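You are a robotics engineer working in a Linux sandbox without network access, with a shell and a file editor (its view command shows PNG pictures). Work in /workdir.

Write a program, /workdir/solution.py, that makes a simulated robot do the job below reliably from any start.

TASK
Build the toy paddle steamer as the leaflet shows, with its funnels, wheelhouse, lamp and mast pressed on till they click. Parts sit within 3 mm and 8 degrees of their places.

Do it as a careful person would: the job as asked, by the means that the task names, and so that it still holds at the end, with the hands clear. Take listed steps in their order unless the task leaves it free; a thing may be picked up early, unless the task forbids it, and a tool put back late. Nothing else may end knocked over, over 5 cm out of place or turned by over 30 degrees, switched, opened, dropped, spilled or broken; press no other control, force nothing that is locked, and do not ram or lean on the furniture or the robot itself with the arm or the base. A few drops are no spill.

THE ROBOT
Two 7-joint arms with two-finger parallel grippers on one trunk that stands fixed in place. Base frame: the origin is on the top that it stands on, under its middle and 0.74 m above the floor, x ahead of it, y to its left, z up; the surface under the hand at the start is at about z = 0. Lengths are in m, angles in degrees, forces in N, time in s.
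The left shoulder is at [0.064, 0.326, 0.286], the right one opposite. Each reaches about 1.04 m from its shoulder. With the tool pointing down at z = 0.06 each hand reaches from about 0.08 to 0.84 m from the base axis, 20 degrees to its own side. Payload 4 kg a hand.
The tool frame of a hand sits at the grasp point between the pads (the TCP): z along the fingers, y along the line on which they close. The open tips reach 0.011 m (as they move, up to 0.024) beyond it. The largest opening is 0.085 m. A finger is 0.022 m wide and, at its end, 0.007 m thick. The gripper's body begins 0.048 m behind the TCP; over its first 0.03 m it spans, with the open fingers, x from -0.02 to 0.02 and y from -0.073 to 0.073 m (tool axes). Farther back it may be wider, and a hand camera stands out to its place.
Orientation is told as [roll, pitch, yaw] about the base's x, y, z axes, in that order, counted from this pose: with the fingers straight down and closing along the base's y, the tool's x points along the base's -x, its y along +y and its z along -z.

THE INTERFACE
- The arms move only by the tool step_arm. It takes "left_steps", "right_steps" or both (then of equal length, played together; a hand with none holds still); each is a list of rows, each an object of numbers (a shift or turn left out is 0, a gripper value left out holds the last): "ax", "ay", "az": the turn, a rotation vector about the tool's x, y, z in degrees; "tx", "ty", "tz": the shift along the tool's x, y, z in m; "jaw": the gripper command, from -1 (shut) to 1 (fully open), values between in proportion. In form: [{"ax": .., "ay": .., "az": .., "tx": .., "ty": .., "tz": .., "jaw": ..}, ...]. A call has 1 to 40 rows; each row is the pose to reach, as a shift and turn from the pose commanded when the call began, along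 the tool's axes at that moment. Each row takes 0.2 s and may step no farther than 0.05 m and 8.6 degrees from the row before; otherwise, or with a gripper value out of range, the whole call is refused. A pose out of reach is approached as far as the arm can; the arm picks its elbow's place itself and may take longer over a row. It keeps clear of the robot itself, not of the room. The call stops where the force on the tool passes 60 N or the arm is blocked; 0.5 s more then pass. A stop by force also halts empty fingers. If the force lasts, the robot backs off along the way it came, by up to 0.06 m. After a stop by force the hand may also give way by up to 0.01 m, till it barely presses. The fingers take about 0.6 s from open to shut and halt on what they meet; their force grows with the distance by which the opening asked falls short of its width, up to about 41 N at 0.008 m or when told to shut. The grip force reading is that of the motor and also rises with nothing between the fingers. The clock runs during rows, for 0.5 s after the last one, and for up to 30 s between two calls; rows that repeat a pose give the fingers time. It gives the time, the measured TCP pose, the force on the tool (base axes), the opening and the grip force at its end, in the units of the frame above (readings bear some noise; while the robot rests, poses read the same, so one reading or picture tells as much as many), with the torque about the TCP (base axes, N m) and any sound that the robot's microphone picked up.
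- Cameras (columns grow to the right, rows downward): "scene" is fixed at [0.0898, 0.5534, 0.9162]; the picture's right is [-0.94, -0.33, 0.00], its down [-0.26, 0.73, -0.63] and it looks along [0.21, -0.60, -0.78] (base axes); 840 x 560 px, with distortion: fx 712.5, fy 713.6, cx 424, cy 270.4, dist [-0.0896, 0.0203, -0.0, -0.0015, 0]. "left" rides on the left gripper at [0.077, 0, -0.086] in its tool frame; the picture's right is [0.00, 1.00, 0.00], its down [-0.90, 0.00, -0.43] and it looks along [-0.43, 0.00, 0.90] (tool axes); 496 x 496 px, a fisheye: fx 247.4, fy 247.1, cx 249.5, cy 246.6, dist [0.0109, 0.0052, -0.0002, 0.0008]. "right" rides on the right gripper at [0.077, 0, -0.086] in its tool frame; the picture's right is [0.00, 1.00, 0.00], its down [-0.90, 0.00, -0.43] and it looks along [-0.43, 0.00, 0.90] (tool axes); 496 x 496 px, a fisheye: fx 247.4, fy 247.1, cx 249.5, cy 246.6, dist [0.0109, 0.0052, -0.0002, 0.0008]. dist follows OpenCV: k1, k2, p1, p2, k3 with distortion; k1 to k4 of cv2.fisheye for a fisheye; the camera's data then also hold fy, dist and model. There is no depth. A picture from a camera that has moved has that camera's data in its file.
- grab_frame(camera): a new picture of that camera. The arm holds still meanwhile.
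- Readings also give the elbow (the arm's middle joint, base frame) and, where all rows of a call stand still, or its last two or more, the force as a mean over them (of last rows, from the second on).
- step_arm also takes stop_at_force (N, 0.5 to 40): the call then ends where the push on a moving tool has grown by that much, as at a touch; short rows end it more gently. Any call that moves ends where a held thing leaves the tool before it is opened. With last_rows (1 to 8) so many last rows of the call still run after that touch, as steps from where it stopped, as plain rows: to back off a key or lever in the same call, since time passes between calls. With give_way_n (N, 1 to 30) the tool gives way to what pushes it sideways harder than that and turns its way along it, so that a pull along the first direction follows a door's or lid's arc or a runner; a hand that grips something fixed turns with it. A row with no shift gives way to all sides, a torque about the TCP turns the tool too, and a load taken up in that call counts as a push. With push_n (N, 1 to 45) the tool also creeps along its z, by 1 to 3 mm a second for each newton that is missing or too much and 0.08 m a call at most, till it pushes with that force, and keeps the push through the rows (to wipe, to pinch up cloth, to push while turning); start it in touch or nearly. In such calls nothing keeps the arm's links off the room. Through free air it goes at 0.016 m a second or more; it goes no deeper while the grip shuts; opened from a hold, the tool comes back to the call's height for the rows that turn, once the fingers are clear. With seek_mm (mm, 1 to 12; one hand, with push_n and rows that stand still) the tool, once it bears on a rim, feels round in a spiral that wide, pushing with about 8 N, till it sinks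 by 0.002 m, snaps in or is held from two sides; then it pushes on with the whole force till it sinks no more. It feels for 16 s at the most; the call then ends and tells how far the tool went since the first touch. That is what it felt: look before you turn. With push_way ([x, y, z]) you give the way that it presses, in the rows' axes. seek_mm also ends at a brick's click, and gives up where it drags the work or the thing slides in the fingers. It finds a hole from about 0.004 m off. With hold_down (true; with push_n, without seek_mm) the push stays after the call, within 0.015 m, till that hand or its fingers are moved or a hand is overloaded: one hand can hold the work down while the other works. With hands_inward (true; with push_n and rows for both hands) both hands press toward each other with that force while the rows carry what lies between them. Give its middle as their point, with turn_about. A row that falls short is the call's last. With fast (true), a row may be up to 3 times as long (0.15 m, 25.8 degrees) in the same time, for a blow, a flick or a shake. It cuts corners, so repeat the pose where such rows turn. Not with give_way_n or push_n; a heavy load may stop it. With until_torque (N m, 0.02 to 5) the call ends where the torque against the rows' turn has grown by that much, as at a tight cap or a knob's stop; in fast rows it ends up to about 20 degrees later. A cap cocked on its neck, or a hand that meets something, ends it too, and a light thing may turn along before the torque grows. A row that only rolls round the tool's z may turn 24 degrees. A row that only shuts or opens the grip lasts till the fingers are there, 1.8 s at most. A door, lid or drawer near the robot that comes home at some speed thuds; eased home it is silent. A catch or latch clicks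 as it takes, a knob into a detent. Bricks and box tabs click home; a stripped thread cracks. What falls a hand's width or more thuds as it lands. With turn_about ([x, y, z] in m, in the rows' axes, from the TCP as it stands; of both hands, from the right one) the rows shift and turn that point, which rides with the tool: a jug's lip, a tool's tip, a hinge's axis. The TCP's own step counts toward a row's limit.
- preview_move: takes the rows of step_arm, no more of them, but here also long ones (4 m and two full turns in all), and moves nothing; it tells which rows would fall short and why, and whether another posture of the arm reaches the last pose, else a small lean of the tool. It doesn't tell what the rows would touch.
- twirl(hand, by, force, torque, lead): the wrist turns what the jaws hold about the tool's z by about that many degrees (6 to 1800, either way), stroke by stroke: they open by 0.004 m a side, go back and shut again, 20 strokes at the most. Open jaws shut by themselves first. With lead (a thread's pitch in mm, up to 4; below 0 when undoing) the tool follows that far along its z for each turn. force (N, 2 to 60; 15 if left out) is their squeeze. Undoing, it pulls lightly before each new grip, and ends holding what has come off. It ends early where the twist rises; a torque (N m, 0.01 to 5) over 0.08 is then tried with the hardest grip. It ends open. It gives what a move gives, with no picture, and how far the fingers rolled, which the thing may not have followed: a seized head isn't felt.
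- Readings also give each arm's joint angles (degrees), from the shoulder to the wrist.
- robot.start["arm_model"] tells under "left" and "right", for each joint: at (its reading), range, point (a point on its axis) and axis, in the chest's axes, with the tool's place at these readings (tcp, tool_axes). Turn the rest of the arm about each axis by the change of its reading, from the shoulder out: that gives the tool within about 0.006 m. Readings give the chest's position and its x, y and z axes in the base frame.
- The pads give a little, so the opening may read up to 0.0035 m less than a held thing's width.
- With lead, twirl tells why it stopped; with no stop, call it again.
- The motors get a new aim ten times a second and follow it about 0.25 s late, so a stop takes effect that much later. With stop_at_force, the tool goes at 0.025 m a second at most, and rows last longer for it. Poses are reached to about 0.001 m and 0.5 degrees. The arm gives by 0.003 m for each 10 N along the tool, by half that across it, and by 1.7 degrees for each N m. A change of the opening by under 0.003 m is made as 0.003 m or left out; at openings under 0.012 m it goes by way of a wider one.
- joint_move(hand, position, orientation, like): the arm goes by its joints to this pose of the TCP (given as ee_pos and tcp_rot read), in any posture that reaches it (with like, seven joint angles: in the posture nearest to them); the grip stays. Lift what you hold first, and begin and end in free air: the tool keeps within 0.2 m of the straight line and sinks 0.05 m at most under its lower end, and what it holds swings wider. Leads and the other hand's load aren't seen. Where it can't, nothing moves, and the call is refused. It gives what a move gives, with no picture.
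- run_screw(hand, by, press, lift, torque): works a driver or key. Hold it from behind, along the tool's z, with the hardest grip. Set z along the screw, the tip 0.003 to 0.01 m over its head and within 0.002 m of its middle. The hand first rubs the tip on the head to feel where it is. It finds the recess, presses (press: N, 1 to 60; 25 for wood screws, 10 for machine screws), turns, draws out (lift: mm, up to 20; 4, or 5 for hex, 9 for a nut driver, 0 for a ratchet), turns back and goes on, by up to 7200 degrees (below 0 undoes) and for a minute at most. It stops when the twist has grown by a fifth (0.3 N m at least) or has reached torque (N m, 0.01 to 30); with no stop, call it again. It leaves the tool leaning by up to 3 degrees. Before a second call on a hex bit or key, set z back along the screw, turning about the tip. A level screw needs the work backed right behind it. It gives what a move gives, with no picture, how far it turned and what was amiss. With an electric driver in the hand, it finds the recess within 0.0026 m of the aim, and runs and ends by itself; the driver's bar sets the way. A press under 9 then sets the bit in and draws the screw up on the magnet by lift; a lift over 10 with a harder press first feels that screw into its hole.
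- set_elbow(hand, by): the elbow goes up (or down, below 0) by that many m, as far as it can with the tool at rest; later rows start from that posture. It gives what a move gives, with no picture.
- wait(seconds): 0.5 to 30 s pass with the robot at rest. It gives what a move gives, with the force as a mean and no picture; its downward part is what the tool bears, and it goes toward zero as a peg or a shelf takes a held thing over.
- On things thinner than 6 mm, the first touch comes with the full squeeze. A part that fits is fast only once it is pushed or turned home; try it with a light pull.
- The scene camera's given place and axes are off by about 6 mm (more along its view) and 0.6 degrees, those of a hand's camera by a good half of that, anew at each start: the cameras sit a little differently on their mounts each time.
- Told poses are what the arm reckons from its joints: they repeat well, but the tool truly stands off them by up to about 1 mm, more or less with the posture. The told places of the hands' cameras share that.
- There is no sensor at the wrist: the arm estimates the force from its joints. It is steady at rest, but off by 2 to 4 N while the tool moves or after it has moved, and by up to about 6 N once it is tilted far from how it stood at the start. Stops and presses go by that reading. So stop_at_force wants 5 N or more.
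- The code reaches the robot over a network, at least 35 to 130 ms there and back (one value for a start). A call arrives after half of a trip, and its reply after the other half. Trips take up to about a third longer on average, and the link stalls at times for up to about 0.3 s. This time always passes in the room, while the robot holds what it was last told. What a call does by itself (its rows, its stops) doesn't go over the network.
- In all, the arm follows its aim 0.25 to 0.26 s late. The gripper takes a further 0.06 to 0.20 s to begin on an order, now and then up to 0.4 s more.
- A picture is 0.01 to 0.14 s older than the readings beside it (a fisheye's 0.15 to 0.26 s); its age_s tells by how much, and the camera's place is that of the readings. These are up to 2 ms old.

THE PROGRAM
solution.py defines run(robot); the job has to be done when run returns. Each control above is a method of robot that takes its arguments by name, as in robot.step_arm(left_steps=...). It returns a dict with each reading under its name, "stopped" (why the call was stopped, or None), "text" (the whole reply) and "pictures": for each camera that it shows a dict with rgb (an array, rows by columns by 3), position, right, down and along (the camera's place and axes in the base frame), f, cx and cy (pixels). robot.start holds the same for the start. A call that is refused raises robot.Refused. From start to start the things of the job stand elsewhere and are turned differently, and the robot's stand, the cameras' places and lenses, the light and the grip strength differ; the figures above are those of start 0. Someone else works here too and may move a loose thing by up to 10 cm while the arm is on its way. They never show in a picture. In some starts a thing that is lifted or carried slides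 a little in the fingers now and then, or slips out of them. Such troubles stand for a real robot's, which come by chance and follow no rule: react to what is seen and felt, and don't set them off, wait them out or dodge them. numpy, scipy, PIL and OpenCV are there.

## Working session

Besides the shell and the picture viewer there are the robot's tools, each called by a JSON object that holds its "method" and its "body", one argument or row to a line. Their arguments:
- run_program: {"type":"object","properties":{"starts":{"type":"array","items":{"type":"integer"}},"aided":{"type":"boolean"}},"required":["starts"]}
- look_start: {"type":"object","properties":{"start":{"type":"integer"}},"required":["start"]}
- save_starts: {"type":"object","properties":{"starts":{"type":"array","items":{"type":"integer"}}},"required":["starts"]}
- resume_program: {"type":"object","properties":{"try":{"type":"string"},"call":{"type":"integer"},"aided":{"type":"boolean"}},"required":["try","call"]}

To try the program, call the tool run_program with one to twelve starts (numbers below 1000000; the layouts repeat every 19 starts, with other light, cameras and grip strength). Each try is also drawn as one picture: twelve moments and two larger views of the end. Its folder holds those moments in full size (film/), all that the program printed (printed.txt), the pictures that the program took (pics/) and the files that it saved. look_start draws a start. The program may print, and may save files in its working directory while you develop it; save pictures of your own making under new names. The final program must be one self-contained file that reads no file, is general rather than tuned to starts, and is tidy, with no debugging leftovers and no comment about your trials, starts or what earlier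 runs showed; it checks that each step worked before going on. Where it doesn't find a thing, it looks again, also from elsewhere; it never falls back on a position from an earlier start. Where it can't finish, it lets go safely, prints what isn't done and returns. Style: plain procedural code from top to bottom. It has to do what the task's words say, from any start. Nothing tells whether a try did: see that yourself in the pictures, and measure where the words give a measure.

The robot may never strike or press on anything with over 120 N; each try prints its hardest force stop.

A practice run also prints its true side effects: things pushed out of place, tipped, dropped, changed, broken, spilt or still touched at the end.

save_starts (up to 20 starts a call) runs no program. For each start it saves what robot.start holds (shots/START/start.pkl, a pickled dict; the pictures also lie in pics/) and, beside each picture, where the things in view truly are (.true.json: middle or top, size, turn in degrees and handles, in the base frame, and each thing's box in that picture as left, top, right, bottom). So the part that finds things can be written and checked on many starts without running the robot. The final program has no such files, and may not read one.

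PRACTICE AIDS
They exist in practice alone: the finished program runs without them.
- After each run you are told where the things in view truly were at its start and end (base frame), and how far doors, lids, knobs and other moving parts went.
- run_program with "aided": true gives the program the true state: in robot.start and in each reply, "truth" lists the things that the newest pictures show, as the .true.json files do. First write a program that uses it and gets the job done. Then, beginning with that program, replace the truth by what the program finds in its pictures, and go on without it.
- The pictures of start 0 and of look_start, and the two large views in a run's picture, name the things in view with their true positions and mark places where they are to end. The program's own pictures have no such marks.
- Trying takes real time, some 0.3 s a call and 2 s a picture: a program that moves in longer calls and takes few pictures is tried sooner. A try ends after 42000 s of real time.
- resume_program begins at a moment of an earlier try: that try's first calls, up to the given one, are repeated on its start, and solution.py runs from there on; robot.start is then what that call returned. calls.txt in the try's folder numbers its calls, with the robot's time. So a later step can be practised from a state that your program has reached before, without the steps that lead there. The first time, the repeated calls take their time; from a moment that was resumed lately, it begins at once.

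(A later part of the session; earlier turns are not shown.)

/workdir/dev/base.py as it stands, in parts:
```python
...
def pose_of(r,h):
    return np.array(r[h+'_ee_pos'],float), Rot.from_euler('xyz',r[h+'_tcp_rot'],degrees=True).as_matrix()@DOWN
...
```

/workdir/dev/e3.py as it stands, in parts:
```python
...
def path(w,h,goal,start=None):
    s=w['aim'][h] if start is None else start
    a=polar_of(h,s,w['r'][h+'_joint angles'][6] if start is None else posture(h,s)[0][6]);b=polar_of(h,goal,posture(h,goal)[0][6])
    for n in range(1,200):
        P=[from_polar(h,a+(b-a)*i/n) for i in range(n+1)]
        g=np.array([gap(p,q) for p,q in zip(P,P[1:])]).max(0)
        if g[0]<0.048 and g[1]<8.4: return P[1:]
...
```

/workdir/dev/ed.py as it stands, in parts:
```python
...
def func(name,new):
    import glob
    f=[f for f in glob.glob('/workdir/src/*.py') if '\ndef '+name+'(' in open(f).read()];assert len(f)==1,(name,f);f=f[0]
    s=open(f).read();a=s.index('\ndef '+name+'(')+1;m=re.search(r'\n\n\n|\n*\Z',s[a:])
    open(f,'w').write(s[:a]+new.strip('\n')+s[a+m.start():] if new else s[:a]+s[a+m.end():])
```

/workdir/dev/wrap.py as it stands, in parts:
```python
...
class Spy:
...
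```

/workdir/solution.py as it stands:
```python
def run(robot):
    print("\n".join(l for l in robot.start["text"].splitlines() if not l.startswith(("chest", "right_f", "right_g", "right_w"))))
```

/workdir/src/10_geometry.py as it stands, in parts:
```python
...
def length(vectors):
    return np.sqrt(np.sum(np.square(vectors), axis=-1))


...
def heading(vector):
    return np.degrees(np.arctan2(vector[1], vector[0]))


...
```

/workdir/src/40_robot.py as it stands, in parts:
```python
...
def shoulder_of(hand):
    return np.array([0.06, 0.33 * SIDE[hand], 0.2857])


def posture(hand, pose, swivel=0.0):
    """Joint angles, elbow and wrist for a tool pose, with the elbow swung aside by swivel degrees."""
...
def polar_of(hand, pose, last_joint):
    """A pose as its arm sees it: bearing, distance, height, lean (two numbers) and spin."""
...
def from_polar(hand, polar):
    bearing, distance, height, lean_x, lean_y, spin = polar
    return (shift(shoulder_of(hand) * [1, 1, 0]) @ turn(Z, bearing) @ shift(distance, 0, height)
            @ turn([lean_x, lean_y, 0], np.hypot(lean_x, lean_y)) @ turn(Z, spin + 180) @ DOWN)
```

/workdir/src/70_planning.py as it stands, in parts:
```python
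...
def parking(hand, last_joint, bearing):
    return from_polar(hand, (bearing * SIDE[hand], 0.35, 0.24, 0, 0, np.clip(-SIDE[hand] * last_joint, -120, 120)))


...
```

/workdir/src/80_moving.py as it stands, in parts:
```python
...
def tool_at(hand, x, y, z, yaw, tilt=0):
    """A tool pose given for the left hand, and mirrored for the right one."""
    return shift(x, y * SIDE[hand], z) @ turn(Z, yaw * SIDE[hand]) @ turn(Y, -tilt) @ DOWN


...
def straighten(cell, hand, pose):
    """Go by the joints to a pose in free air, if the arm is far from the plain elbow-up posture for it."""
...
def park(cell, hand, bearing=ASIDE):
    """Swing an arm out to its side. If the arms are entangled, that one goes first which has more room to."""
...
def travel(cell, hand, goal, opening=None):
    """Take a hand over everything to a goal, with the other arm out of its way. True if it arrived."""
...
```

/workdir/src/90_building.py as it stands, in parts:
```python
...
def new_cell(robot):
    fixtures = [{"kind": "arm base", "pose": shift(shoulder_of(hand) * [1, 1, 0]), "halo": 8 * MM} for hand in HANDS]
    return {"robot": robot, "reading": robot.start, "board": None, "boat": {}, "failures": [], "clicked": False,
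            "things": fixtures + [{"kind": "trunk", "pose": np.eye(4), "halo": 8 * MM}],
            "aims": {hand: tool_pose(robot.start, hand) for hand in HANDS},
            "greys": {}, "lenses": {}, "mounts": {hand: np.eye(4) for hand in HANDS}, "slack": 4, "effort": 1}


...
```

```bash
cd /workdir && cat src/90_building*
```

```text
# ---------------------------------------------------------------- taking a part and setting it down

def holding(cell, thing):
    return "hand" in thing and abs(width_of(cell, thing["hand"]) - thing["width"]) < 6 * MM


def way_out(cell, thing, pose, opening):
    """The direction for the fingers to leave a part by: up along their pads, or straight back under an overhang."""
    cloud, steps = cloud_of(without(cell, thing)["things"]), np.arange(10, 90, 10) * MM
    return max(unit(Z - pose[2, 1] * pose[:3, 1]), -pose[:3, 2],
               key=lambda way: clearance(pose, opening, np.outer(steps, way @ pose[:3, :3]), cloud, 4 * MM).min())


def plan_step(cell, thing, step):
    """How to take a part: for its place on the boat if that can be done well, else to lay it handier first.

    In a tight spot a small part may be taken askew, since it turns to fit the pads as they shut.
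    """
    choices = [(goals_of(cell, step), True, 0)] if thing["kind"] == STEPS[step][0] else []
    lies = handy_lies(cell, thing) if thing.get("laid", 0) < 4 else []
    choices += [(goals, False, skew) for skew in (0, 20, -20) for goals in lies if not skew or thing["kind"] in SMALL]
    for budget, (goals, direct, skew) in product((7.5, 18), choices):
        gripped = nudge(np.r_[0 * Z, np.radians(skew) * Z], centre_of(thing)) @ thing["pose"]
        plan = plan_move(cell, thing, gripped, goals, budget)
        if plan:
            way = way_out(cell, thing, plan["pick"], plan["opening"])
            lift = (25 if way[2] > 0.99 else 65) * MM
            hover = cloud_of([thing])[:, 2].max() - plan["pick"][2, 3] + lift + 20 * MM
            return dict(plan, direct=direct, gripped=gripped, way=way, lift=lift, hover=hover)
    return None


def hover_over(cell, thing, step):
    """Bring a hand over a part till a close picture bears the plan out. Gives that plan, or None."""
    plan = plan_step(cell, thing, step)
    if not plan:
        hand = "left" if centre_of(thing)[1] > 0 else "right"
        park(cell, OTHER[hand])
        view = look_across(cell, hand, cloud_of([thing])[::20], [])
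        plan = plan_step(cell, thing, step) if look_closely(cell, thing, view) else None
    for _ in range(5):
        if not plan:
            forget(cell, thing)
            break
        hand, pick = plan["hand"], plan["pick"]
        if not travel(cell, hand, shift(plan["hover"] * plan["way"]) @ pick, plan["opening"]):
            start_afresh(cell, hand, pick)
            break
        view = look(cell, hand)
        if not look_closely(cell, thing, view):
            break
        check_neighbours(cell, thing, view)
        plan = plan_step(cell, thing, step)
        if plan and plan["hand"] == hand and np.all(np.less(gap(plan["pick"], pick), (10 * MM, 20))):
            return plan
    return None


def take(cell, thing, plan):
    """Go down to a part, grip it and lift it clear. True if it is in the hand."""
    hand, pick = plan["hand"], plan["pick"]
    poised = shift((plan["hover"] - 10 * MM) * plan["way"]) @ pick
    move(cell, hand, [poised, poised], opening=plan["opening"])
    move(cell, hand, [pick], 5 * MM, stop_at_force=8)
    if gap(pose_of(cell, hand), pick)[0] < 2.5 * MM:
        set_fingers(cell, hand, plan["width"] - 10 * MM)
        thing.update(hand=hand, width=plan["width"], pick=pick, pose=plan["gripped"])
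        if holding(cell, thing):
            move(cell, hand, [shift(plan["lift"] * plan["way"]) @ pick], 10 * MM)
            return holding(cell, thing)
        del thing["hand"]
    cell["failures"].append((hand, pick))
    thing["views"] = []
    set_fingers(cell, hand, plan["opening"])
    move(cell, hand, [poised], 15 * MM)
    return False


def let_go(cell, thing):
    hand = thing.pop("hand")
    thing["views"] = []
    set_fingers(cell, hand, max(thing["width"], width_of(cell, hand)) + 2 * RELEASE)
    pose = pose_of(cell, hand)
    move(cell, hand, [shift(50 * MM * way_out(cell, thing, pose, width_of(cell, hand))) @ pose], 15 * MM)


def find_in_fingers(cell, thing, views, pads):
    """Try the ways that a held part may have slid or swung between the pads, the slighter ones first."""
    others, tries = without(cell, thing), []
    for tilts in ((0, -14, 14), (-28, 28, -42, 42)):
        for x, z, tilt in product((0, -6, 6), (0, -6, 6), tilts):
            twist = np.array([x * MM, 0, z * MM, 0, np.radians(tilt), 0])
            slid = dict(thing, pose=motion(pads, twist) @ thing["pose"])
            fit(others, views, [freedom([slid], pads, (3, 1, 3), (1, 5, 3))], (8, 5, 3, 2))
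            slid["score"] = presence(others, views, slid)
            unlikely = min(0.12, np.divide(gap(slid["pose"], thing["pose"]), (0.08, 200)).sum())
            tries.append((slid["score"] - unlikely, slid))
        best = max(tries, key=itemgetter(0))[1]
        if best["score"] > 0.4:
            break
    thing.update(best)


def measure_in_hand(cell, thing, landmarks, sides):
    """Find how a held part sits in the fingers, and where the boat is, from both hands. False if it does not show."""
    hand, skin = thing["hand"], shape_of(thing["kind"])["skin"]
    views = [look(cell, hand)]
    points = np.vstack([apply(thing["pose"], skin[::len(skin) // 40]), landmarks])
    for _ in range(sides):
        views.append(look_across(cell, OTHER[hand], points, [view["told"][:3, 3] for view in views]))
    if not holding(cell, thing):
        return False
    pads = pose_of(cell, hand) @ shift(0, 0, tip_reach(thing["width"]) - 5 * MM)
    find_in_fingers(cell, thing, views, pads)
    right_way_round(without(cell, thing), views, thing)
    tracked = track_boat(cell, views) > 0.25
    fit(cell, views, boat_freedoms(cell) + [freedom([thing], pads, (2, 0.7, 2), (0.7, 3, 2))], (3, 2, 2))
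    return tracked and thing["score"] > 0.25


def lay_over(cell, thing):
    """Lower the held end of a deck that stands on its other end. It swivels between the pads as it goes down."""
    tool, began = pose_of(cell, thing["hand"]), thing["pose"]
    pads, corners = apply(tool, (tip_reach(thing["width"]) - 7 * MM) * Z), cloud_of([thing])
    righting, steepening = (unit(np.cross(axis, goal)) * np.radians(angle(axis, goal))
                            for axis, goal in ((began[:3, 2], Z), (tool[:3, 2], -Z)))
    tips = {share: nudge(np.r_[0 * Z, share * righting], corners[corners[:, 2].argmin()])
            for share in np.linspace(0.06, 0.96, 16)}
    move(cell, thing["hand"], [nudge(np.r_[(apply(tip, pads) - pads) * [1.15, 1.15, 1], share * steepening], pads) @ tool
                               for share, tip in tips.items()], 10 * MM, stop_at_force=25)
    thing["pose"] = tips[max(tips)] @ began


def set_down(cell, thing):
    """Lay a held part on a free spot of the board, or else back where it was taken."""
    hand = thing["hand"]
    releases = [best_release(cell, thing, goals) for goals in handy_lies(cell, thing)]
    for pose in [pose for pose, cost in releases if cost < 14] + [thing["pick"]]:
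        if holding(cell, thing) and travel(cell, hand, shift(20 * MM * Z) @ pose):
            move(cell, hand, [shift(4 * MM * Z) @ pose, shift(MM * Z) @ pose, shift(-2 * MM * Z) @ pose], 3 * MM,
                 stop_at_force=6)
            if thing["kind"] in DECKS and abs(thing["pose"][2, 0]) > 0.7 and pose is not thing["pick"]:
                lay_over(cell, thing)
            break
    let_go(cell, thing)
    thing.update(pose=settle(cell, thing["kind"], thing["pose"]), laid=thing.get("laid", 0) + 1)


# ---------------------------------------------------------------- putting a part on the boat

def line_up(cell, thing, step, sides):
    """Hold a part just over its peg, measure both in the same pictures, and give the tool pose that seats it."""
    hand, kind, depth = thing["hand"], thing["kind"], STEPS[step][4]
    above = shift(((depth + 7) * MM + 0.08 * shape_of(kind)["radius"]) * Z)
    seated = None
    for _ in range(5):
        if seated is None:
            seated, cost = best_release(cell, thing, goals_of(cell, step))
            if cost == np.inf or not holding(cell, thing):
                break
            if not travel(cell, hand, above @ seated):
                if holding(cell, thing):
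                    start_afresh(cell, hand, seated)
                seated = None
                continue
        if not measure_in_hand(cell, thing, apply(place_of(cell, step), circle(20, depth, sides=12) * MM), sides):
            break
        goal = nearest_twin(kind, place_of(cell, step), thing["pose"])
        seated, cost = best_release(cell, thing, [goal])
        if cost == np.inf or np.any(np.greater(gap(above @ goal, thing["pose"]), (30 * MM, 45))):
            seated = None
        elif np.all(np.less(gap(above @ goal, thing["pose"]), (4 * MM, 3))):
            return seated
        else:
            move(cell, hand, [above @ seated])
    return None


def lower_onto_peg(cell, hand, seated, depth):
    """Let a held part down gently, and more firmly if it sticks on its peg. Gives how many mm short it stopped."""
    def down(heights, step, force):
        move(cell, hand, [shift(height * MM * Z) @ seated for height in heights], step * MM, stop_at_force=force)
        return (pose_of(cell, hand)[2, 3] - seated[2, 3]) / MM

    short = down((depth + 5, depth - 4), 2, 7)
    if short < depth - 2:
        short = down((3, 1, -1), 4, 7)
    return down((1, -1), 3, 12) if 2.5 < short < depth - 2 else short


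def push_of(cell, hand):
    return cell["reading"][hand + "_wrist_force"][2]


def press(cell, hand):
    """Push down, a little harder at a time, till there is a click, and steer against the arm's drift. Then ease off."""
    began, steered = pose_of(cell, hand)[:3, 3], np.zeros(3)
    for _ in range(32):
        if not cell["clicked"] and push_of(cell, hand) < 47:
            steer = np.clip(steered + (began - pose_of(cell, hand)[:3, 3]) * (X + Y), -5 * MM, 5 * MM) - steered
            steered += steer
            move(cell, hand, [shift(steer - 1.5 * MM * Z) @ cell["aims"][hand]], MM)
    for _ in range(4):
        command(cell, "wait", seconds=0.5)
        if push_of(cell, hand) < 8:
            break
        steered /= 2
        move(cell, hand, [shift(0.25 * MM * push_of(cell, hand) * Z - steered) @ cell["aims"][hand]])
    cell["aims"][hand] = pose_of(cell, hand)
    return cell["clicked"]


def poise_fingertips(cell, thing, poses, back):
    """Shut a hand and bring it to the handiest of these poses at a part, but some way back. Gives hand and pose."""
    site = site_of(cell, thing, [thing["pose"]])
    hand, pose = min(product(HANDS, poses), key=lambda choice: strain(*choice) + 6 * failed_at(cell, *choice)
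                     + min(9, crowding(cell, site, choice[1], 0, np.zeros((1, 3)), 0)[0]))
    if travel(cell, hand, shift(back) @ pose, 0):
        return hand, pose
    start_afresh(cell, hand, pose)
    return None, None


def press_with_fingertips(cell, thing):
    """Press a part that stands on its peg home with the shut fingers."""
    top = apply(thing["pose"], shape_of(thing["kind"])["corners"][:, 2].max() * Z)
    poses = [shift(top + tip_reach(0) * Z) @ turn(Z, yaw) @ DOWN for yaw in range(0, 360, 30)]
    hand, pose = poise_fingertips(cell, thing, poses, 12 * MM * Z)
    if hand:
        cell["clicked"] = False
        move(cell, hand, [shift(-2 * MM * Z) @ pose], 2 * MM, stop_at_force=7)
        thing.update(clicked=press(cell, hand), pressed=thing.get("pressed", 0) + 1)
        rise(cell, hand, 30 * MM)


def true_up(cell, hand, step):
    """The decks can swivel a little on their posts. Steer one back onto the hull's middle line by a part on it."""
    for _ in range(3):
        fit(cell, [look(cell, either) for either in HANDS], boat_freedoms(cell))
        hull = cell["boat"][0]["pose"]
        aside = (inverse(hull) @ place_of(cell, step))[1, 3]
        if not 0.8 * MM < abs(aside) < 5 * MM:
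            break
        move(cell, hand, [shift(-aside * hull[:3, 1]) @ cell["aims"][hand]], MM)


def inspect(cell, thing, step, views):
    """Measure where a part sits that was let go over its peg. False if it does not show there."""
    track_boat(cell, views)
    place, others = nearest_twin(thing["kind"], place_of(cell, step), thing["pose"]), without(cell, thing)
    tries = [dict(thing, pose=pose, views=views) for pose in (place, thing["pose"])]
    for found, bonus in zip(tries, (0.05, 0)):
        fit(others, views, boat_freedoms(cell) + [freedom([found], found["pose"], 2, (1.5, 1.5, 5))])
        found["score"] = presence(others, views, found) + bonus
    thing.update(max(tries, key=SCORE))
    return thing["score"] > 0.35


def fit_part(cell, thing, step):
    """Put a held part over its peg, press it if it clicks, let go and look. It stays in the hand if it won't go on."""
    hand, (_, _, _, _, depth, clicks) = thing["hand"], STEPS[step]
    for attempt, (x, y) in enumerate(((0, 0), (0, 0), (0.9, 0.5), (-0.9, 0.5), (0, -1))):
        seated = line_up(cell, thing, step, 2 if attempt else 1)
        if seated is None:
            return
        cell["clicked"] = False
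        short = lower_onto_peg(cell, hand, shift(x * MM, y * MM, 0) @ seated, depth)
        if not holding(cell, thing):
            return
        if short < 2.5 or (short < depth - 3.5 and (attempt > 1 or shape_of(thing["kind"])["radius"] < 0.05)):
            thing["clicked"] = clicks and press(cell, hand)
            if thing["kind"] in ("lamp", "mast", "flag"):
                true_up(cell, hand, step)
            let_go(cell, thing)
            if not inspect(cell, thing, step, [look(cell, either) for either in HANDS]) and not thing["clicked"]:
                forget(cell, thing)
            return
        rise(cell, hand, (depth + 6 - short) * MM, step=6 * MM)


def do_step(cell, step):
    """Get a step's part into its place, whatever happens to it on the way. True if it is there."""
    kind, _, _, _, depth, clicks = STEPS[step]
    cell["failures"], surveys, puzzled = [], 0, False
    for _ in range(24):
        thing = min(loose_parts(cell, [kind]), key=lambda thing: gap(thing["pose"], place_of(cell, step))[0],
                    default=None)
        if puzzled or not thing:
            surveys, puzzled = surveys + 1, False
            if surveys > 6:
                break
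            cell["effort"] = 2 + surveys // 3
            survey_again(cell, 0.03 * turn(Z, 100 * surveys)[:3, 0] + 0.01 * Z)
            cell["effort"] = 1
        elif thing.get("clicked") or (in_place(cell, thing, step) and (not clicks or thing.get("pressed"))):
            add_to_boat(cell, thing, step)
            return True
        elif clicks and in_place(cell, thing, step, (depth - 3) * MM):
            press_with_fingertips(cell, thing)
        else:
            thing = (in_the_way(cell, step) + [thing])[0]
            plan = hover_over(cell, thing, step)
            if plan and take(cell, thing, plan) and plan["direct"]:
                fit_part(cell, thing, step)
                puzzled = holding(cell, thing)
            if holding(cell, thing):
                set_down(cell, thing)
            elif "hand" in thing:
                let_go(cell, thing)
                forget(cell, thing)
                puzzled = True
    return False


def axle_offset(cell):
    """Look at the wheels from two sides. Gives how far the axle has slid along its slot."""
    axle, views, fits = cell["boat"][1], [], []
    for hand in HANDS:
        views.append(look_across(cell, hand, cloud_of([axle])[::40], [view["told"][:3, 3] for view in views]))
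    track_boat(cell, views)
    for guess in (-3, 0, 3):
        freedoms = boat_freedoms(cell)
        axle["pose"] = axle["pose"] @ shift(0, guess * MM, 0)
        fit(cell, views, freedoms + [freedom([axle], axle["pose"], (0, 3, 0), 0)])
        fits.append((axle["matched"], (inverse(place_of(cell, 1)) @ axle["pose"])[1, 3]))
    return max(fits)[1]


def centre_axle(cell):
    """Pressing on the boat can shift the axle. Push it back by the face of a wheel. True if it is in the middle."""
    cell["failures"], aside = [], axle_offset(cell)
    for _ in range(4):
        if abs(aside) < 1.3 * MM:
            break
        outward = np.sign(aside) * place_of(cell, 1)[:3, 1]
        face = place_of(cell, 1)[:3, 3] + (WHEEL_FACE + 11) * MM * outward + (tip_reach(0) - 5 * MM) * Z
        poses = [shift(face) @ turn(Z, heading(outward) + yaw) @ DOWN for yaw in (0, 180)]
        hand, pose = poise_fingertips(cell, cell["boat"][1], poses, 14 * MM * outward)
        if hand:
            move(cell, hand, [pose], 2 * MM, stop_at_force=8)
            move(cell, hand, [shift(8 * MM * outward) @ pose])
            rise(cell, hand, 60 * MM, step=15 * MM)
        aside = axle_offset(cell)
    return abs(aside) < 2.5 * MM


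def new_cell(robot):
    fixtures = [{"kind": "arm base", "pose": shift(shoulder_of(hand) * [1, 1, 0]), "halo": 8 * MM} for hand in HANDS]
    return {"robot": robot, "reading": robot.start, "board": None, "boat": {}, "failures": [], "clicked": False,
            "things": fixtures + [{"kind": "trunk", "pose": np.eye(4), "halo": 8 * MM}],
            "aims": {hand: tool_pose(robot.start, hand) for hand in HANDS},
            "greys": {}, "lenses": {}, "mounts": {hand: np.eye(4) for hand in HANDS}, "slack": 4, "effort": 1}


def run(robot):
    cell = new_cell(robot)
    if survey(cell, 0 * Z) or survey(cell, 0.03 * (Z - X)):
        for step in range(len(cell["boat"]), len(STEPS)):
            if not do_step(cell, step):
                break
    faults = [kind + " not fitted" for step, (kind, *_) in enumerate(STEPS) if step not in cell["boat"]]
    faults += [thing["kind"] + " did not click" for step, thing in cell["boat"].items()
               if STEPS[step][5] and not thing.get("clicked")]
    if 2 in cell["boat"] and not centre_axle(cell):
        faults.append("axle not centred")
    for hand in HANDS:
        park(cell, hand)
    print("Not done: " + ", ".join(faults) if faults else "The steamer is built.")
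```

```bash
cd /workdir && sed -n 225,280p runs/028_start139/calls.txt | cut -c1-220; cat runs/028_start139/printed.txt | head -30
```

```text
225 480.9 s wait
226 481.1 s grab_frame
227 482.2 s wait
228 482.3 s grab_frame
229 488.5 s step_arm
230 489.7 s wait
231 489.8 s grab_frame
232 499.2 s step_arm
233 500.6 s step_arm
234 501.9 s step_arm
235 503.1 s step_arm
236 505.0 s set_elbow
237 509.5 s step_arm
238 513.7 s step_arm
239 516.2 s step_arm
240 517.2 s set_elbow
241 518.3 s step_arm
242 519.6 s step_arm
243 520.7 s set_elbow
244 521.8 s step_arm
245 523.0 s step_arm
246 524.0 s set_elbow
247 525.1 s step_arm
248 526.4 s step_arm
249 527.4 s set_elbow
250 528.5 s step_arm
251 529.7 s step_arm
252 530.9 s set_elbow
253 532.0 s step_arm
254 532.9 s set_elbow
255 534.9 s step_arm
256 537.4 s step_arm
257 538.4 s step_arm
258 539.9 s step_arm
259 541.8 s step_arm
260 542.9 s wait
261 543.0 s grab_frame
262 544.3 s step_arm
263 545.4 s wait
264 545.5 s grab_frame
265 546.5 s step_arm
266 547.6 s wait
267 547.7 s grab_frame
268 548.8 s step_arm
269 549.9 s wait
270 550.0 s grab_frame
271 551.1 s step_arm
272 552.2 s wait
273 552.3 s grab_frame
274 553.4 s step_arm
275 554.5 s wait
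276 554.6 s grab_frame
277 563.4 s step_arm
278 567.8 s step_arm
279 568.9 s wait
280 569.0 s grab_frame
Not done: funnel top not fitted, wheelhouse not fitted, roof not fitted, lifeboat not fitted, lamp not fitted, orange ring not fitted, white ring not fitted, barrel not fitted, mast not fitted, flag not fitted
```

{"method": "resume_program", "body": {
  "try": "028_start139",
  "call": 239
}}

```text
start 139: the program ran to its end; ended at 516 s after 0 calls; force stops 0; side effects: bt band0 is still touched; picture: runs/031_start139/film.png
truly, at the start (base frame, m): paddle wheel axle middle [0.41, 0.234, 0.037], turned 89.0 degrees; main deck middle [0.405, -0.025, 0.025], turned -90.0 degrees; boat saloon middle [0.201, -0.053, 0.022], turned 65.0 degrees; upper deck middle [0.164, -0.311, 0.018], turned -86.0 degrees; funnel top middle [0.061, 0.239, 0.006], turned -137.0 degrees; funnel top middle [0.27, -0.375, 0.015], turned 138.0 degrees; wheelhouse roof middle [0.416, 0.335, 0.014], turned -152.0 degrees; lifeboat middle [0.205, -0.155, 0.016], turned -90.0 degrees; lifebuoy ring middle [0.264, 0.144, 0.014], turned -100.0 degrees; lifebuoy ring middle [0.27, -0.22, 0.014], turned -90.0 degrees; cargo barrel middle [0.448, -0.274, 0.019], turned -143.0 degrees; boat flag middle [0.376, -0.359, 0.019], turned 108.0 degrees; boat funnel middle [0.405, 0.18, 0.032], turned -90.0 degrees; boat funnel middle [0.362, -0.208, 0.021], turned -36.0 degrees; boat wheelhouse middle [0.287, 0.364, 0.015], turned 102.0 degrees; boat lamp middle [0.247, 0.234, 0.017], turned -132.0 degrees
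truly, at the end (base frame, m): paddle wheel axle middle [0.306, -0.004, 0.041], turned 90.0 degrees; main deck middle [0.306, -0.024, 0.065], turned -90.0 degrees; boat saloon middle [0.306, -0.004, 0.072], turned -90.0 degrees; upper deck middle [0.306, -0.005, 0.094], turned -90.0 degrees; funnel top middle [-0.043, 0.178, 0.057], turned -107.0 degrees; funnel top middle [0.305, 0.018, 0.137], turned 158.0 degrees; wheelhouse roof middle [0.416, 0.335, 0.014], turned -152.0 degrees; lifeboat middle [0.205, -0.155, 0.016], turned -90.0 degrees; lifebuoy ring middle [0.264, 0.144, 0.014], turned -100.0 degrees; lifebuoy ring middle [0.27, -0.22, 0.014], turned -90.0 degrees; cargo barrel middle [0.448, -0.274, 0.019], turned -144.0 degrees; boat flag middle [0.376, -0.359, 0.019], turned 108.0 degrees; boat funnel middle [0.305, 0.017, 0.117], turned -123.0 degrees; boat funnel middle [0.305, -0.027, 0.117], turned -135.0 degrees; boat wheelhouse middle [0.287, 0.364, 0.015], turned 102.0 degrees; boat lamp middle [0.246, 0.232, 0.017], turned -126.0 degrees
clock: 516.2
left_ee_pos: [-0.0435, 0.1772, 0.0809]
left_tcp_rot: [-2.2, -24.8, 76.2]
left_wrist_force: [0.5, 1.7, 0.6]
left_ft_torque: [-0.17, 0.33, 0.21]
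left_gripper_width: 0.0248
left_grip_force: 34.7
left_joint angles: [148.8, 33.5, 42.5, 131.9, -26.8, 51.9, 20.0]
left_elbow: [-0.138, 0.202, 0.634]
right_ee_pos: [0.234, -0.6334, 0.2404]
right_tcp_rot: [0.0, 0.1, 72.6]
right_joint angles: [-30.1, 10.8, 35.9, 109.5, -7.1, 61.9, -38.6]
right_elbow: [0.128, -0.377, 0.6979]
right joints allow a turn about the tool's z of: [200.0, -220.0]
```

{"method": "resume_program", "body": {
  "try": "028_start139",
  "call": 238
}}

```text
start 139: the program ran to its end; ended at 514 s after 0 calls; force stops 0; side effects: bt band0 is still touched; picture: runs/032_start139/film.png
truly, at the start (base frame, m): paddle wheel axle middle [0.41, 0.234, 0.037], turned 89.0 degrees; main deck middle [0.405, -0.025, 0.025], turned -90.0 degrees; boat saloon middle [0.201, -0.053, 0.022], turned 65.0 degrees; upper deck middle [0.164, -0.311, 0.018], turned -86.0 degrees; funnel top middle [0.061, 0.239, 0.006], turned -137.0 degrees; funnel top middle [0.27, -0.375, 0.015], turned 138.0 degrees; wheelhouse roof middle [0.416, 0.335, 0.014], turned -152.0 degrees; lifeboat middle [0.205, -0.155, 0.016], turned -90.0 degrees; lifebuoy ring middle [0.264, 0.144, 0.014], turned -100.0 degrees; lifebuoy ring middle [0.27, -0.22, 0.014], turned -90.0 degrees; cargo barrel middle [0.448, -0.274, 0.019], turned -143.0 degrees; boat flag middle [0.376, -0.359, 0.019], turned 108.0 degrees; boat funnel middle [0.405, 0.18, 0.032], turned -90.0 degrees; boat funnel middle [0.362, -0.208, 0.021], turned -36.0 degrees; boat wheelhouse middle [0.287, 0.364, 0.015], turned 102.0 degrees; boat lamp middle [0.247, 0.234, 0.017], turned -132.0 degrees
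truly, at the end (base frame, m): paddle wheel axle middle [0.306, -0.004, 0.041], turned 90.0 degrees; main deck middle [0.306, -0.024, 0.065], turned -90.0 degrees; boat saloon middle [0.306, -0.004, 0.072], turned -90.0 degrees; upper deck middle [0.306, -0.005, 0.094], turned -90.0 degrees; funnel top middle [-0.043, 0.177, 0.057], turned -107.0 degrees; funnel top middle [0.305, 0.018, 0.137], turned 158.0 degrees; wheelhouse roof middle [0.416, 0.335, 0.014], turned -152.0 degrees; lifebuoy ring middle [0.264, 0.144, 0.014], turned -100.0 degrees; lifebuoy ring middle [0.27, -0.22, 0.014], turned -90.0 degrees; cargo barrel middle [0.448, -0.274, 0.019], turned -144.0 degrees; boat flag middle [0.376, -0.359, 0.019], turned 108.0 degrees; boat funnel middle [0.305, 0.017, 0.117], turned -123.0 degrees; boat funnel middle [0.305, -0.027, 0.117], turned -135.0 degrees; boat wheelhouse middle [0.287, 0.364, 0.015], turned 102.0 degrees; boat lamp middle [0.246, 0.232, 0.017], turned -126.0 degrees; boat mast middle [0.405, -0.28, 0.051], turned -90.0 degrees
clock: 513.7
left_ee_pos: [-0.0436, 0.1768, 0.0809]
left_tcp_rot: [-2.2, -24.7, 76.2]
left_wrist_force: [0.4, 1.8, 0.6]
left_ft_torque: [-0.18, 0.33, 0.2]
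left_gripper_width: 0.0248
left_grip_force: 34.7
left_joint angles: [148.8, 33.5, 42.5, 131.9, -26.8, 51.9, 20.0]
left_elbow: [-0.138, 0.202, 0.634]
left hand out of reach, approached as far as the arm can: row 9 (row 9: the arm would meet the robot's body; short by 0.005 m and 2.0 degrees)
right_ee_pos: [0.3797, -0.4725, 0.2395]
right_tcp_rot: [0.3, -0.1, 104.0]
right_joint angles: [-7.3, 10.4, 19.9, 108.8, -3.9, 61.8, -47.3]
right_elbow: [0.136, -0.346, 0.6989]
left joints allow a turn about the tool's z of: [0.0, -140.0]
```

{"method": "resume_program", "body": {
  "try": "028_start139",
  "call": 241
}}

```text
start 139: the program ran to its end; ended at 518 s after 0 calls; force stops 0; side effects: bt band0 is still touched; picture: runs/033_start139/film.png
truly, at the start (base frame, m): paddle wheel axle middle [0.41, 0.234, 0.037], turned 89.0 degrees; main deck middle [0.405, -0.025, 0.025], turned -90.0 degrees; boat saloon middle [0.201, -0.053, 0.022], turned 65.0 degrees; upper deck middle [0.164, -0.311, 0.018], turned -86.0 degrees; funnel top middle [0.061, 0.239, 0.006], turned -137.0 degrees; funnel top middle [0.27, -0.375, 0.015], turned 138.0 degrees; wheelhouse roof middle [0.416, 0.335, 0.014], turned -152.0 degrees; lifeboat middle [0.205, -0.155, 0.016], turned -90.0 degrees; lifebuoy ring middle [0.264, 0.144, 0.014], turned -100.0 degrees; lifebuoy ring middle [0.27, -0.22, 0.014], turned -90.0 degrees; cargo barrel middle [0.448, -0.274, 0.019], turned -143.0 degrees; boat flag middle [0.376, -0.359, 0.019], turned 108.0 degrees; boat funnel middle [0.405, 0.18, 0.032], turned -90.0 degrees; boat funnel middle [0.362, -0.208, 0.021], turned -36.0 degrees; boat wheelhouse middle [0.287, 0.364, 0.015], turned 102.0 degrees; boat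 lamp middle [0.247, 0.234, 0.017], turned -132.0 degrees
truly, at the end (base frame, m): paddle wheel axle middle [0.306, -0.004, 0.041], turned 90.0 degrees; main deck middle [0.306, -0.024, 0.065], turned -90.0 degrees; boat saloon middle [0.306, -0.004, 0.072], turned -90.0 degrees; upper deck middle [0.306, -0.005, 0.094], turned -90.0 degrees; funnel top middle [-0.043, 0.178, 0.06], turned -107.0 degrees; funnel top middle [0.305, 0.018, 0.137], turned 158.0 degrees; wheelhouse roof middle [0.416, 0.335, 0.014], turned -152.0 degrees; lifeboat middle [0.205, -0.155, 0.016], turned -90.0 degrees; lifebuoy ring middle [0.264, 0.144, 0.014], turned -100.0 degrees; lifebuoy ring middle [0.27, -0.22, 0.014], turned -90.0 degrees; cargo barrel middle [0.448, -0.274, 0.019], turned -144.0 degrees; boat flag middle [0.376, -0.359, 0.019], turned 108.0 degrees; boat funnel middle [0.305, 0.017, 0.117], turned -123.0 degrees; boat funnel middle [0.305, -0.027, 0.117], turned -135.0 degrees; boat wheelhouse middle [0.287, 0.364, 0.015], turned 102.0 degrees; boat lamp middle [0.246, 0.232, 0.017], turned -126.0 degrees
clock: 518.3
left_ee_pos: [-0.0433, 0.1773, 0.0843]
left_tcp_rot: [-2.2, -24.8, 76.2]
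left_wrist_force: [0.6, 0.2, 1.2]
left_ft_torque: [-0.07, -0.01, 0.15]
left_gripper_width: 0.0248
left_grip_force: 34.7
left_joint angles: [150.4, 33.6, 44.9, 131.8, -27.2, 53.2, 21.1]
left_elbow: [-0.142, 0.207, 0.634]
left hand out of reach, approached as far as the arm can: row 2 (row 2: the arm would meet the robot's body; short by 0.011 m and 4.0 degrees)
right_ee_pos: [0.2344, -0.633, 0.2405]
right_tcp_rot: [0.0, 0.1, 72.8]
right_joint angles: [-30.0, 10.7, 35.8, 109.5, -7.0, 61.9, -38.7]
right_elbow: [0.128, -0.377, 0.6989]
left joints allow a turn about the tool's z of: [0.0, -120.0]
```

```bash
cd /workdir && grep -n "trunk\|arm base" src/* | cut -c1-220; cat dev/mk.py; cat dev/mm.py; cat dev/ed.py; cat dev/wrap.py
```

```text
src/30_parts.py:105:    if kind == "arm base":
src/30_parts.py:107:    if kind == "trunk":
src/80_moving.py:87:                          if not among(thing, held) and thing["kind"] not in ("arm base", "trunk")], 16 * MM)
src/90_building.py:348:    fixtures = [{"kind": "arm base", "pose": shift(shoulder_of(hand) * [1, 1, 0]), "halo": 8 * MM} for hand in HANDS]
src/90_building.py:350:            "things": fixtures + [{"kind": "trunk", "pose": np.eye(4), "halo": 8 * MM}],
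# mk.py [until] [run call] : dev build ; mk.py final : clean build
import sys,glob,base64
a=sys.argv[1:];s=''.join(open(f).read() for f in sorted(glob.glob('/workdir/src/*.py'))).rstrip()+'\n'
if a!=['final']:
    s+=open('/workdir/dev/wrap.py').read()+f"UNTIL={a[0] if a else 99}\n"
    s+=f"CALL={a[2]};STATE={base64.b64encode(open(f'/workdir/runs/{a[1]}/cell{a[2]}.pkl','rb').read())!r}\n" if len(a)>1 else "CALL=0;STATE=None\n"
compile(s,'s','exec');open('/workdir/solution.py','w').write(s)
# mm.py run:resumecall:until[:patch] ... : dev build that holds several checkpoints, chosen by the start's clock
import sys,glob,base64,pickle,re,os
os.system('python /workdir/dev/mk.py');M={}
for a in sys.argv[1:]:
    run,call,until,*p=a.split(':',3);call=int(call);d=f'/workdir/runs/{run}'
    n=max(k for k in (int(re.findall(r'cell(\d+)',f)[0]) for f in glob.glob(d+'/cell*.pkl')) if k<=call);rec=pickle.load(open(d+'/rec.pkl','rb'))
    clock=[rec[k][1]['clock'] for k in rec if k<=call and 'clock' in rec[k][1]][-1]
    lose="cell.update(without(cell,min(loose_parts(cell,[STEPS[cell['step']][0]]),key=lambda t,c=cell:gap(t['pose'],place_of(c,c['step']))[0])))" if n<call else ''
    M[clock]=(call,int(until),p[0] if p else lose,base64.b64encode(open(f'{d}/cell{n}.pkl','rb').read()));print(a,n,clock)
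open('/workdir/solution.py','a').write(f'''MULTI={M!r}
_run2=run
def run(robot):
    global CALL,UNTIL,PATCH,STATE
    CALL,UNTIL,PATCH,STATE=MULTI[min(MULTI,key=lambda c:abs(c-robot.start['clock']))];_run2(robot)
''')
import re
def sub(f,*pairs):
    import glob;f=glob.glob('/workdir/src/'+f+'*')[0] if len(f)<4 else f
    s=open(f).read()
    for a,b in zip(pairs[::2],pairs[1::2]):
        assert a in s,(f,a)
        s=s.replace(a,b)
    open(f,'w').write(s)
def func(name,new):
    import glob
    f=[f for f in glob.glob('/workdir/src/*.py') if '\ndef '+name+'(' in open(f).read()];assert len(f)==1,(name,f);f=f[0]
    s=open(f).read();a=s.index('\ndef '+name+'(')+1;m=re.search(r'\n\n\n|\n*\Z',s[a:])
    open(f,'w').write(s[:a]+new.strip('\n')+s[a+m.start():] if new else s[:a]+s[a+m.end():])


# ======== development wrapper
import resource,time,pickle,base64,io,sys,traceback
np.set_printoptions(precision=1,suppress=True,linewidth=200)
T0=time.time()
def say(*a):
    if OFFLINE: print(*a,flush=True)
    else:
        with open('log.txt','a') as f: print(*a,file=f)
class Spy:
    def __init__(s,r,n=0): s.r=r;s.n=n;s.start=r.start;s.Refused=r.Refused;s.rec={}
    def __getattr__(s,name):
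        def f(**k):
            try: out=getattr(s.r,name)(**k)
            except s.Refused as e:
                s.n+=1;s.rec[s.n]=(name,str(e));say('   ',s.n,name,'REFUSED',str(e)[:200]);raise
            s.n+=1;s.rec[s.n]=(name,dict(out,pictures={c:{a:b for a,b in p.items() if a!='rgb'} for c,p in out.get('pictures',{}).items()}))
            if name=='grab_frame' or (name=='wait' and not out.get('heard')): return out
            h=k.get('hand') or ('left' if 'left_steps' in k else 'right');rows=k.get(h+'_steps',[])
            if name=='preview_move': say('   ',s.n,out['text'][:200]);return out
            P=tool_pose(out,h);fr=[x.name for x in traceback.extract_stack()[:-1] if x.name not in('move','<lambda>','w','command')][-1]
            extra={a:str(b)[:110] for a,b in out.items() if not a.startswith(('left_','right_','left joints','right joints','chest','text','clock','pictures','truth','stopped in','head pan','stops so far')) and b is not None}
            say('   ',s.n,f"{out['clock']:.0f}s/{time.time()-T0:.0f}",h[0],fr,len(rows),P[:3,3]*1e3,'F',np.round(out[h+'_wrist_force']),f"w{out[h+'_gripper_width']*1e3:.1f}",f"el{length(posture(h,P)[1]-out[h+'_elbow'])*1e3:.0f}",*([extra] if extra else []))
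            return out
        return f
class Pk(pickle.Pickler):
    def persistent_id(s,o):
        if isinstance(o,Spy): return 'robot'
        if isinstance(o,dict) and 'rgb' in o and 'told' in o: return {k:v for k,v in o.items() if k not in('rgb','maps')}
def dump(o,f):
    with open(f,'wb') as g: Pk(g).dump(o)
def undump(data,robot,pics=None):
    class U(pickle.Unpickler):
        def persistent_load(s,p):
            if p=='robot': return robot
            im=cv2.imread(pics[p['call']]) if pics and p['call'] in pics else None
            return dict(p,maps={},rgb=cv2.GaussianBlur(im[...,::-1].astype(np.float32),(0,0),0.6) if im is not None else None)
    cell=U(io.BytesIO(data)).load()
    for t in cell['things']:
        if 'views' in t: t['views']=[v for v in t['views'] if v['rgb'] is not None]
    cell.setdefault('effort',1)
    return cell
def after(name,g,before=None):
    if name not in globals(): return
    f=globals()[name]
    def w(*a,**k):
        st=before(*a,**k) if before else time.process_time();out=f(*a,**k);g(st,out,*a,**k);return out
    globals()[name]=w
def rel(a,b): d=inverse(a)@b;return f"{d[:3,3]*1e3} {np.degrees(rotation_between(np.eye(4),d))}"
after('look',lambda st,out,cell,h:out.update(call=cell['robot'].n))
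after('plan_move',lambda st,p,cell,t,*a,**k:say('  plan',t['kind'],p and (round(float(p['cost']),2),p['hand'],round(p['opening']*1e3),round(angle(p['pick'][:3,2],-Z)),round(angle(p['place'][:3,2],-Z))),f'{time.process_time()-st:.1f}s'))
after('look_closely',lambda st,ok,cell,t,*a,**k:say('  close',cell['robot'].n,ok,round(t['score'],2),centre_of(t)*1e3,'moved',rel(st,nearest_twin(t['kind'],t['pose'],st))),lambda cell,t,*a,**k:t['pose'])
def _off(cell,t):
    n=cell.get('step',0)
    return 'off '+rel(nearest_twin(t['kind'],place_of(cell,n),t['pose']),t['pose']) if n and t['kind']==STEPS[n][0] else ''
after('measure_in_hand',lambda st,ok,cell,t,*a,**k:say('  held',ok,round(t['score'],2),'m',round(cell.get('match',0),2),'hull',rel(st[0],cell['boat'][0]['pose']),'slid',rel(st[2],t['pose']@inverse(st[1])@st[2]),_off(cell,t)),lambda cell,t,*a,**k:(cell['boat'][0]['pose'],t['pose'],pose_of(cell,t['hand'])@shift(0,0,.018)))
after('inspect',lambda st,ok,cell,t,step,*a,**k:say('  seen',t['kind'],ok,in_place(cell,t,step),round(t['score'],2),'hull',rel(st,cell['boat'][0]['pose']),_off(dict(cell,step=step),t)),lambda cell,*a,**k:cell['boat'][0]['pose'])
after('right_way_round',lambda st,out,cell,v,t:st is t['pose'] or say('  !turned',t['kind'],rel(st,t['pose'])),lambda cell,v,t:t['pose'])
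after('way_out',lambda st,w,cell,t,*a:w[2]>.99 or say('  !way',t['kind'],w*100))
after('track_boat',lambda st,s,cell,*a:cell.update(match=s))
after('lower_onto_peg',lambda st,out,*a,**k:say(f'  short {out:.1f}'))
for _n in ('forget','set_down','press_with_fingertips','lay_over'): after(_n,lambda *a,**k:None,lambda cell,t,*a,_n=_n,**k:say('  !'+_n,t['kind']))
for _n in ('survey_again','start_afresh'): after(_n,lambda *a,**k:None,lambda *a,_n=_n,**k:say('  !'+_n))
after('find_missing',lambda st,out,cell,*a,**k:say('  found',f'{time.process_time()-st[1]:.0f}s','; '.join(f"{t['kind']} {t['score']:.2f} {np.round(centre_of(t)*1e3).astype(int)} {angle(t['pose'][:3,2],Z):.0f}" for t in cell['things'] if not among(t,st[0]))),lambda cell,*a,**k:(list(cell['things']),time.process_time()))
after('true_up',lambda st,out,cell,h,step:say('  aside',(inverse(cell['boat'][0]['pose'])@place_of(cell,step))[:2,3]*1e3,'yaws',[round(float(heading(cell['boat'][i]['pose'][:3,0])),1) for i in (0,2,4)]))
after('axle_offset',lambda st,out,cell:say(f'  axle offset {out*1e3:.1f}',cell['robot'].n))
after('centre_axle',lambda *a:None,lambda cell:_step(cell,0))
def _step(cell,step,*a,**k):
    cell['step']=step;say('STEP',step,STEPS[step][0],'call',cell['robot'].n,'MB',resource.getrusage(0).ru_maxrss//1024)
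    if not OFFLINE: dump(cell,f"cell{cell['robot'].n}.pkl");pickle.dump(cell['robot'].rec,open('rec.pkl','wb'))
    if step>=UNTIL: raise SystemExit
after('do_step',lambda *a,**k:None,_step)
DROPS=0
_move=move
def move(cell,hand,corners,*a,**k):
    held=held_by(cell,hand)
    if DROPS and held and sys._getframe(1).f_code.co_name=='travel' and sys._getframe(2).f_code.co_name=='line_up':
        if 'dice' not in cell:
            cell['dice']=np.random.default_rng(int(abs(cell['boat'][0]['pose'][0,3])*1e9)%10**6);cell['drops']=set(cell['dice'].choice(np.arange(1,18),DROPS,replace=False).tolist());say('  !drops',cell['drops'])
        if cell['step'] in cell['drops']:
            cell['drops'].remove(cell['step']);n=max(1,int(len(corners)*cell['dice'].uniform(.15,1.1)));_move(cell,hand,corners[:n]);say('  !DROP',held[0]['kind'],centre_of(held[0])*1e3)
            _move(cell,hand,[cell['aims'][hand]],opening=held[0]['width']+.012);return False
    return _move(cell,hand,corners,*a,**k)
_run,_survey=run,survey
def survey(cell,*a):
    if not STATE: return _survey(cell,*a)
    cell.update(undump(base64.b64decode(STATE),cell['robot'],PICS),reading=cell['reading'],aims=cell['aims'])
    exec(PATCH)
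    return True
def run(robot):
    spy=Spy(robot,CALL)
    if not OFFLINE: pickle.dump({k:v for k,v in robot.start.items() if k!='pictures'},open('start.pkl','wb'))
    try: _run(spy)
    except SystemExit: pass
    finally:
        if not OFFLINE: pickle.dump(spy.rec,open('rec.pkl','wb'))
PATCH='';OFFLINE=False;PICS=None
```

```bash
cd /workdir && sed -n 100,112p src/30_parts.py && cat > /tmp/e.py <<'EOF'
import sys;sys.path.insert(0,'/workdir/dev')
from ed import *
func('swing','''
def swing(hand, here, last_joint, goal):
    """Poses that take a hand round its shoulder to a goal. Where its wrist has to pass the trunk, the arm draws in."""
    stops, poses = [polar_of(hand, here, last_joint), polar_of(hand, goal, posture(hand, goal)[0][6])], []
    bearings = [heading(posture(hand, pose)[2] - shoulder_of(hand)) for pose in (here, goal)]
    if min(bearings) < heading(-shoulder_of(hand)) < max(bearings):
        spin = np.copysign(90, stops[0][5] + stops[1][5])
        stops[1:1] = [np.array([bearing, 0.19, 0.24, 0, 0, spin]) for bearing in bearings]
    for start, end in zip(stops, stops[1:]):
        distance, turned = gap(from_polar(hand, start), from_polar(hand, end))[0], length(end[3:] - start[3:])
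        count = int(max(distance / 0.03, (turned + abs(end[0] - start[0]) / 2) / 7)) + 2
        poses += [from_polar(hand, polar) for polar in np.linspace(start, end, count)]
    return poses
''')
EOF
python /tmp/e.py && python dev/mk.py && cat >> solution.py <<'EOF'
def run(robot):
    cell=new_cell(Spy(robot,0))
    here=pose_of(cell,'left')
    if robot.start['clock']<510:
        for yaw in (0,90,-90):
            print(travel(cell,'left',tool_at('left',0.305,-0.027,0.2,yaw)),[l for l in cell['reading']['text'].splitlines() if 'reach' in l or 'joint ang' in l][:])
            print(travel(cell,'left',here),[l for l in cell['reading']['text'].splitlines() if 'reach' in l or 'left_joint ang' in l][:])
    else:
        print(park(cell,'left'),[l for l in cell['reading']['text'].splitlines() if 'reach' in l or 'left_joint ang' in l][:])
        straighten(cell,'left',parking('left',0,ASIDE))
        print(cell['reading']['text'])
EOF
```

```text
    if kind in rings:
        return ring_shape(*rings[kind])
    if kind == "board":
        return model([slab(mirrored([(-BOARD[0], BOARD[1]), BOARD[:2]]), 0, BOARD[2], "grey")], [], 4,
                     bulk=[peg(8, 14, 21, "tan", x, y) for x, y in BOARD_PEGS])
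    if kind == "arm base":
        return model([turned([(94, 0), (94, 340)], "white")], [], 6)
    if kind == "trunk":
        return model([turned([(104, 0), (104, 90)], "grey"), slab(rounded(-150, 70, 50, 20), 85, 125, "black"),
                      turned([(40, 125), (40, 600)], "black")], [], 6)
    if kind == "leaflet":
        return model([solid([(x, y, z) for x, z in ((0, 0), (142, 270), (178, 0)) for y in (-209, 209)],
                            "paper")], [], 8)
```

{"method": "resume_program", "body": {
  "try": "028_start139",
  "call": 237
}}

```text
start 139: the program ran to its end; ended at 576 s after 12 calls; force stops 0; side effects: bt band0 is still touched; picture: runs/034_start139/film.png
truly, at the start (base frame, m): paddle wheel axle middle [0.41, 0.234, 0.037], turned 89.0 degrees; main deck middle [0.405, -0.025, 0.025], turned -90.0 degrees; boat saloon middle [0.201, -0.053, 0.022], turned 65.0 degrees; upper deck middle [0.164, -0.311, 0.018], turned -86.0 degrees; funnel top middle [0.061, 0.239, 0.006], turned -137.0 degrees; funnel top middle [0.27, -0.375, 0.015], turned 138.0 degrees; wheelhouse roof middle [0.416, 0.335, 0.014], turned -152.0 degrees; lifeboat middle [0.205, -0.155, 0.016], turned -90.0 degrees; lifebuoy ring middle [0.264, 0.144, 0.014], turned -100.0 degrees; lifebuoy ring middle [0.27, -0.22, 0.014], turned -90.0 degrees; cargo barrel middle [0.448, -0.274, 0.019], turned -143.0 degrees; boat flag middle [0.376, -0.359, 0.019], turned 108.0 degrees; boat funnel middle [0.405, 0.18, 0.032], turned -90.0 degrees; boat funnel middle [0.362, -0.208, 0.021], turned -36.0 degrees; boat wheelhouse middle [0.287, 0.364, 0.015], turned 102.0 degrees; boat lamp middle [0.247, 0.234, 0.017], turned -132.0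 degrees
truly, at the end (base frame, m): paddle wheel axle middle [0.306, -0.004, 0.041], turned 90.0 degrees; main deck middle [0.306, -0.024, 0.065], turned -90.0 degrees; boat saloon middle [0.306, -0.004, 0.072], turned -90.0 degrees; upper deck middle [0.306, -0.005, 0.094], turned -90.0 degrees; funnel top middle [-0.039, 0.242, 0.032], turned -137.0 degrees; funnel top middle [0.305, 0.018, 0.137], turned 158.0 degrees; wheelhouse roof middle [0.416, 0.335, 0.014], turned -152.0 degrees; lifebuoy ring middle [0.264, 0.144, 0.014], turned -100.0 degrees; lifebuoy ring middle [0.27, -0.22, 0.014], turned -90.0 degrees; cargo barrel middle [0.448, -0.274, 0.019], turned -144.0 degrees; boat flag middle [0.376, -0.359, 0.019], turned 108.0 degrees; boat funnel middle [0.305, 0.017, 0.117], turned -123.0 degrees; boat funnel middle [0.305, -0.027, 0.117], turned -135.0 degrees; boat wheelhouse middle [0.287, 0.364, 0.015], turned 102.0 degrees; boat lamp middle [0.246, 0.232, 0.017], turned -126.0 degrees; boat mast middle [0.405, -0.28, 0.051], turned -90.0 degrees
True ['left_joint angles: [61.2, 23.2, 8.2, 98.5, -3.6, 58.8, 128.1]', 'right_joint angles: [-7.3, 10.4, 19.9, 108.8, -3.9, 61.8, -47.2]']
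True ['left_joint angles: [121.8, 36.3, -19.1, 136.0, 13.1, 40.1, -17.8]']
True ['left_joint angles: [62.7, 23.0, 10.1, 98.6, -4.4, 58.8, 39.0]', 'right_joint angles: [-7.3, 10.4, 19.9, 108.8, -3.9, 61.8, -47.3]']
True ['left_joint angles: [119.9, 36.9, -21.9, 135.9, 15.2, 40.7, -20.5]']
True ['left_joint angles: [74.6, 24.0, 27.0, 99.3, -12.4, 59.7, -133.5]', 'right_joint angles: [-7.3, 10.4, 19.9, 108.8, -3.9, 61.8, -47.2]']
True ['left_joint angles: [120.3, 36.6, -21.3, 135.8, 14.6, 40.7, -19.9]']
```

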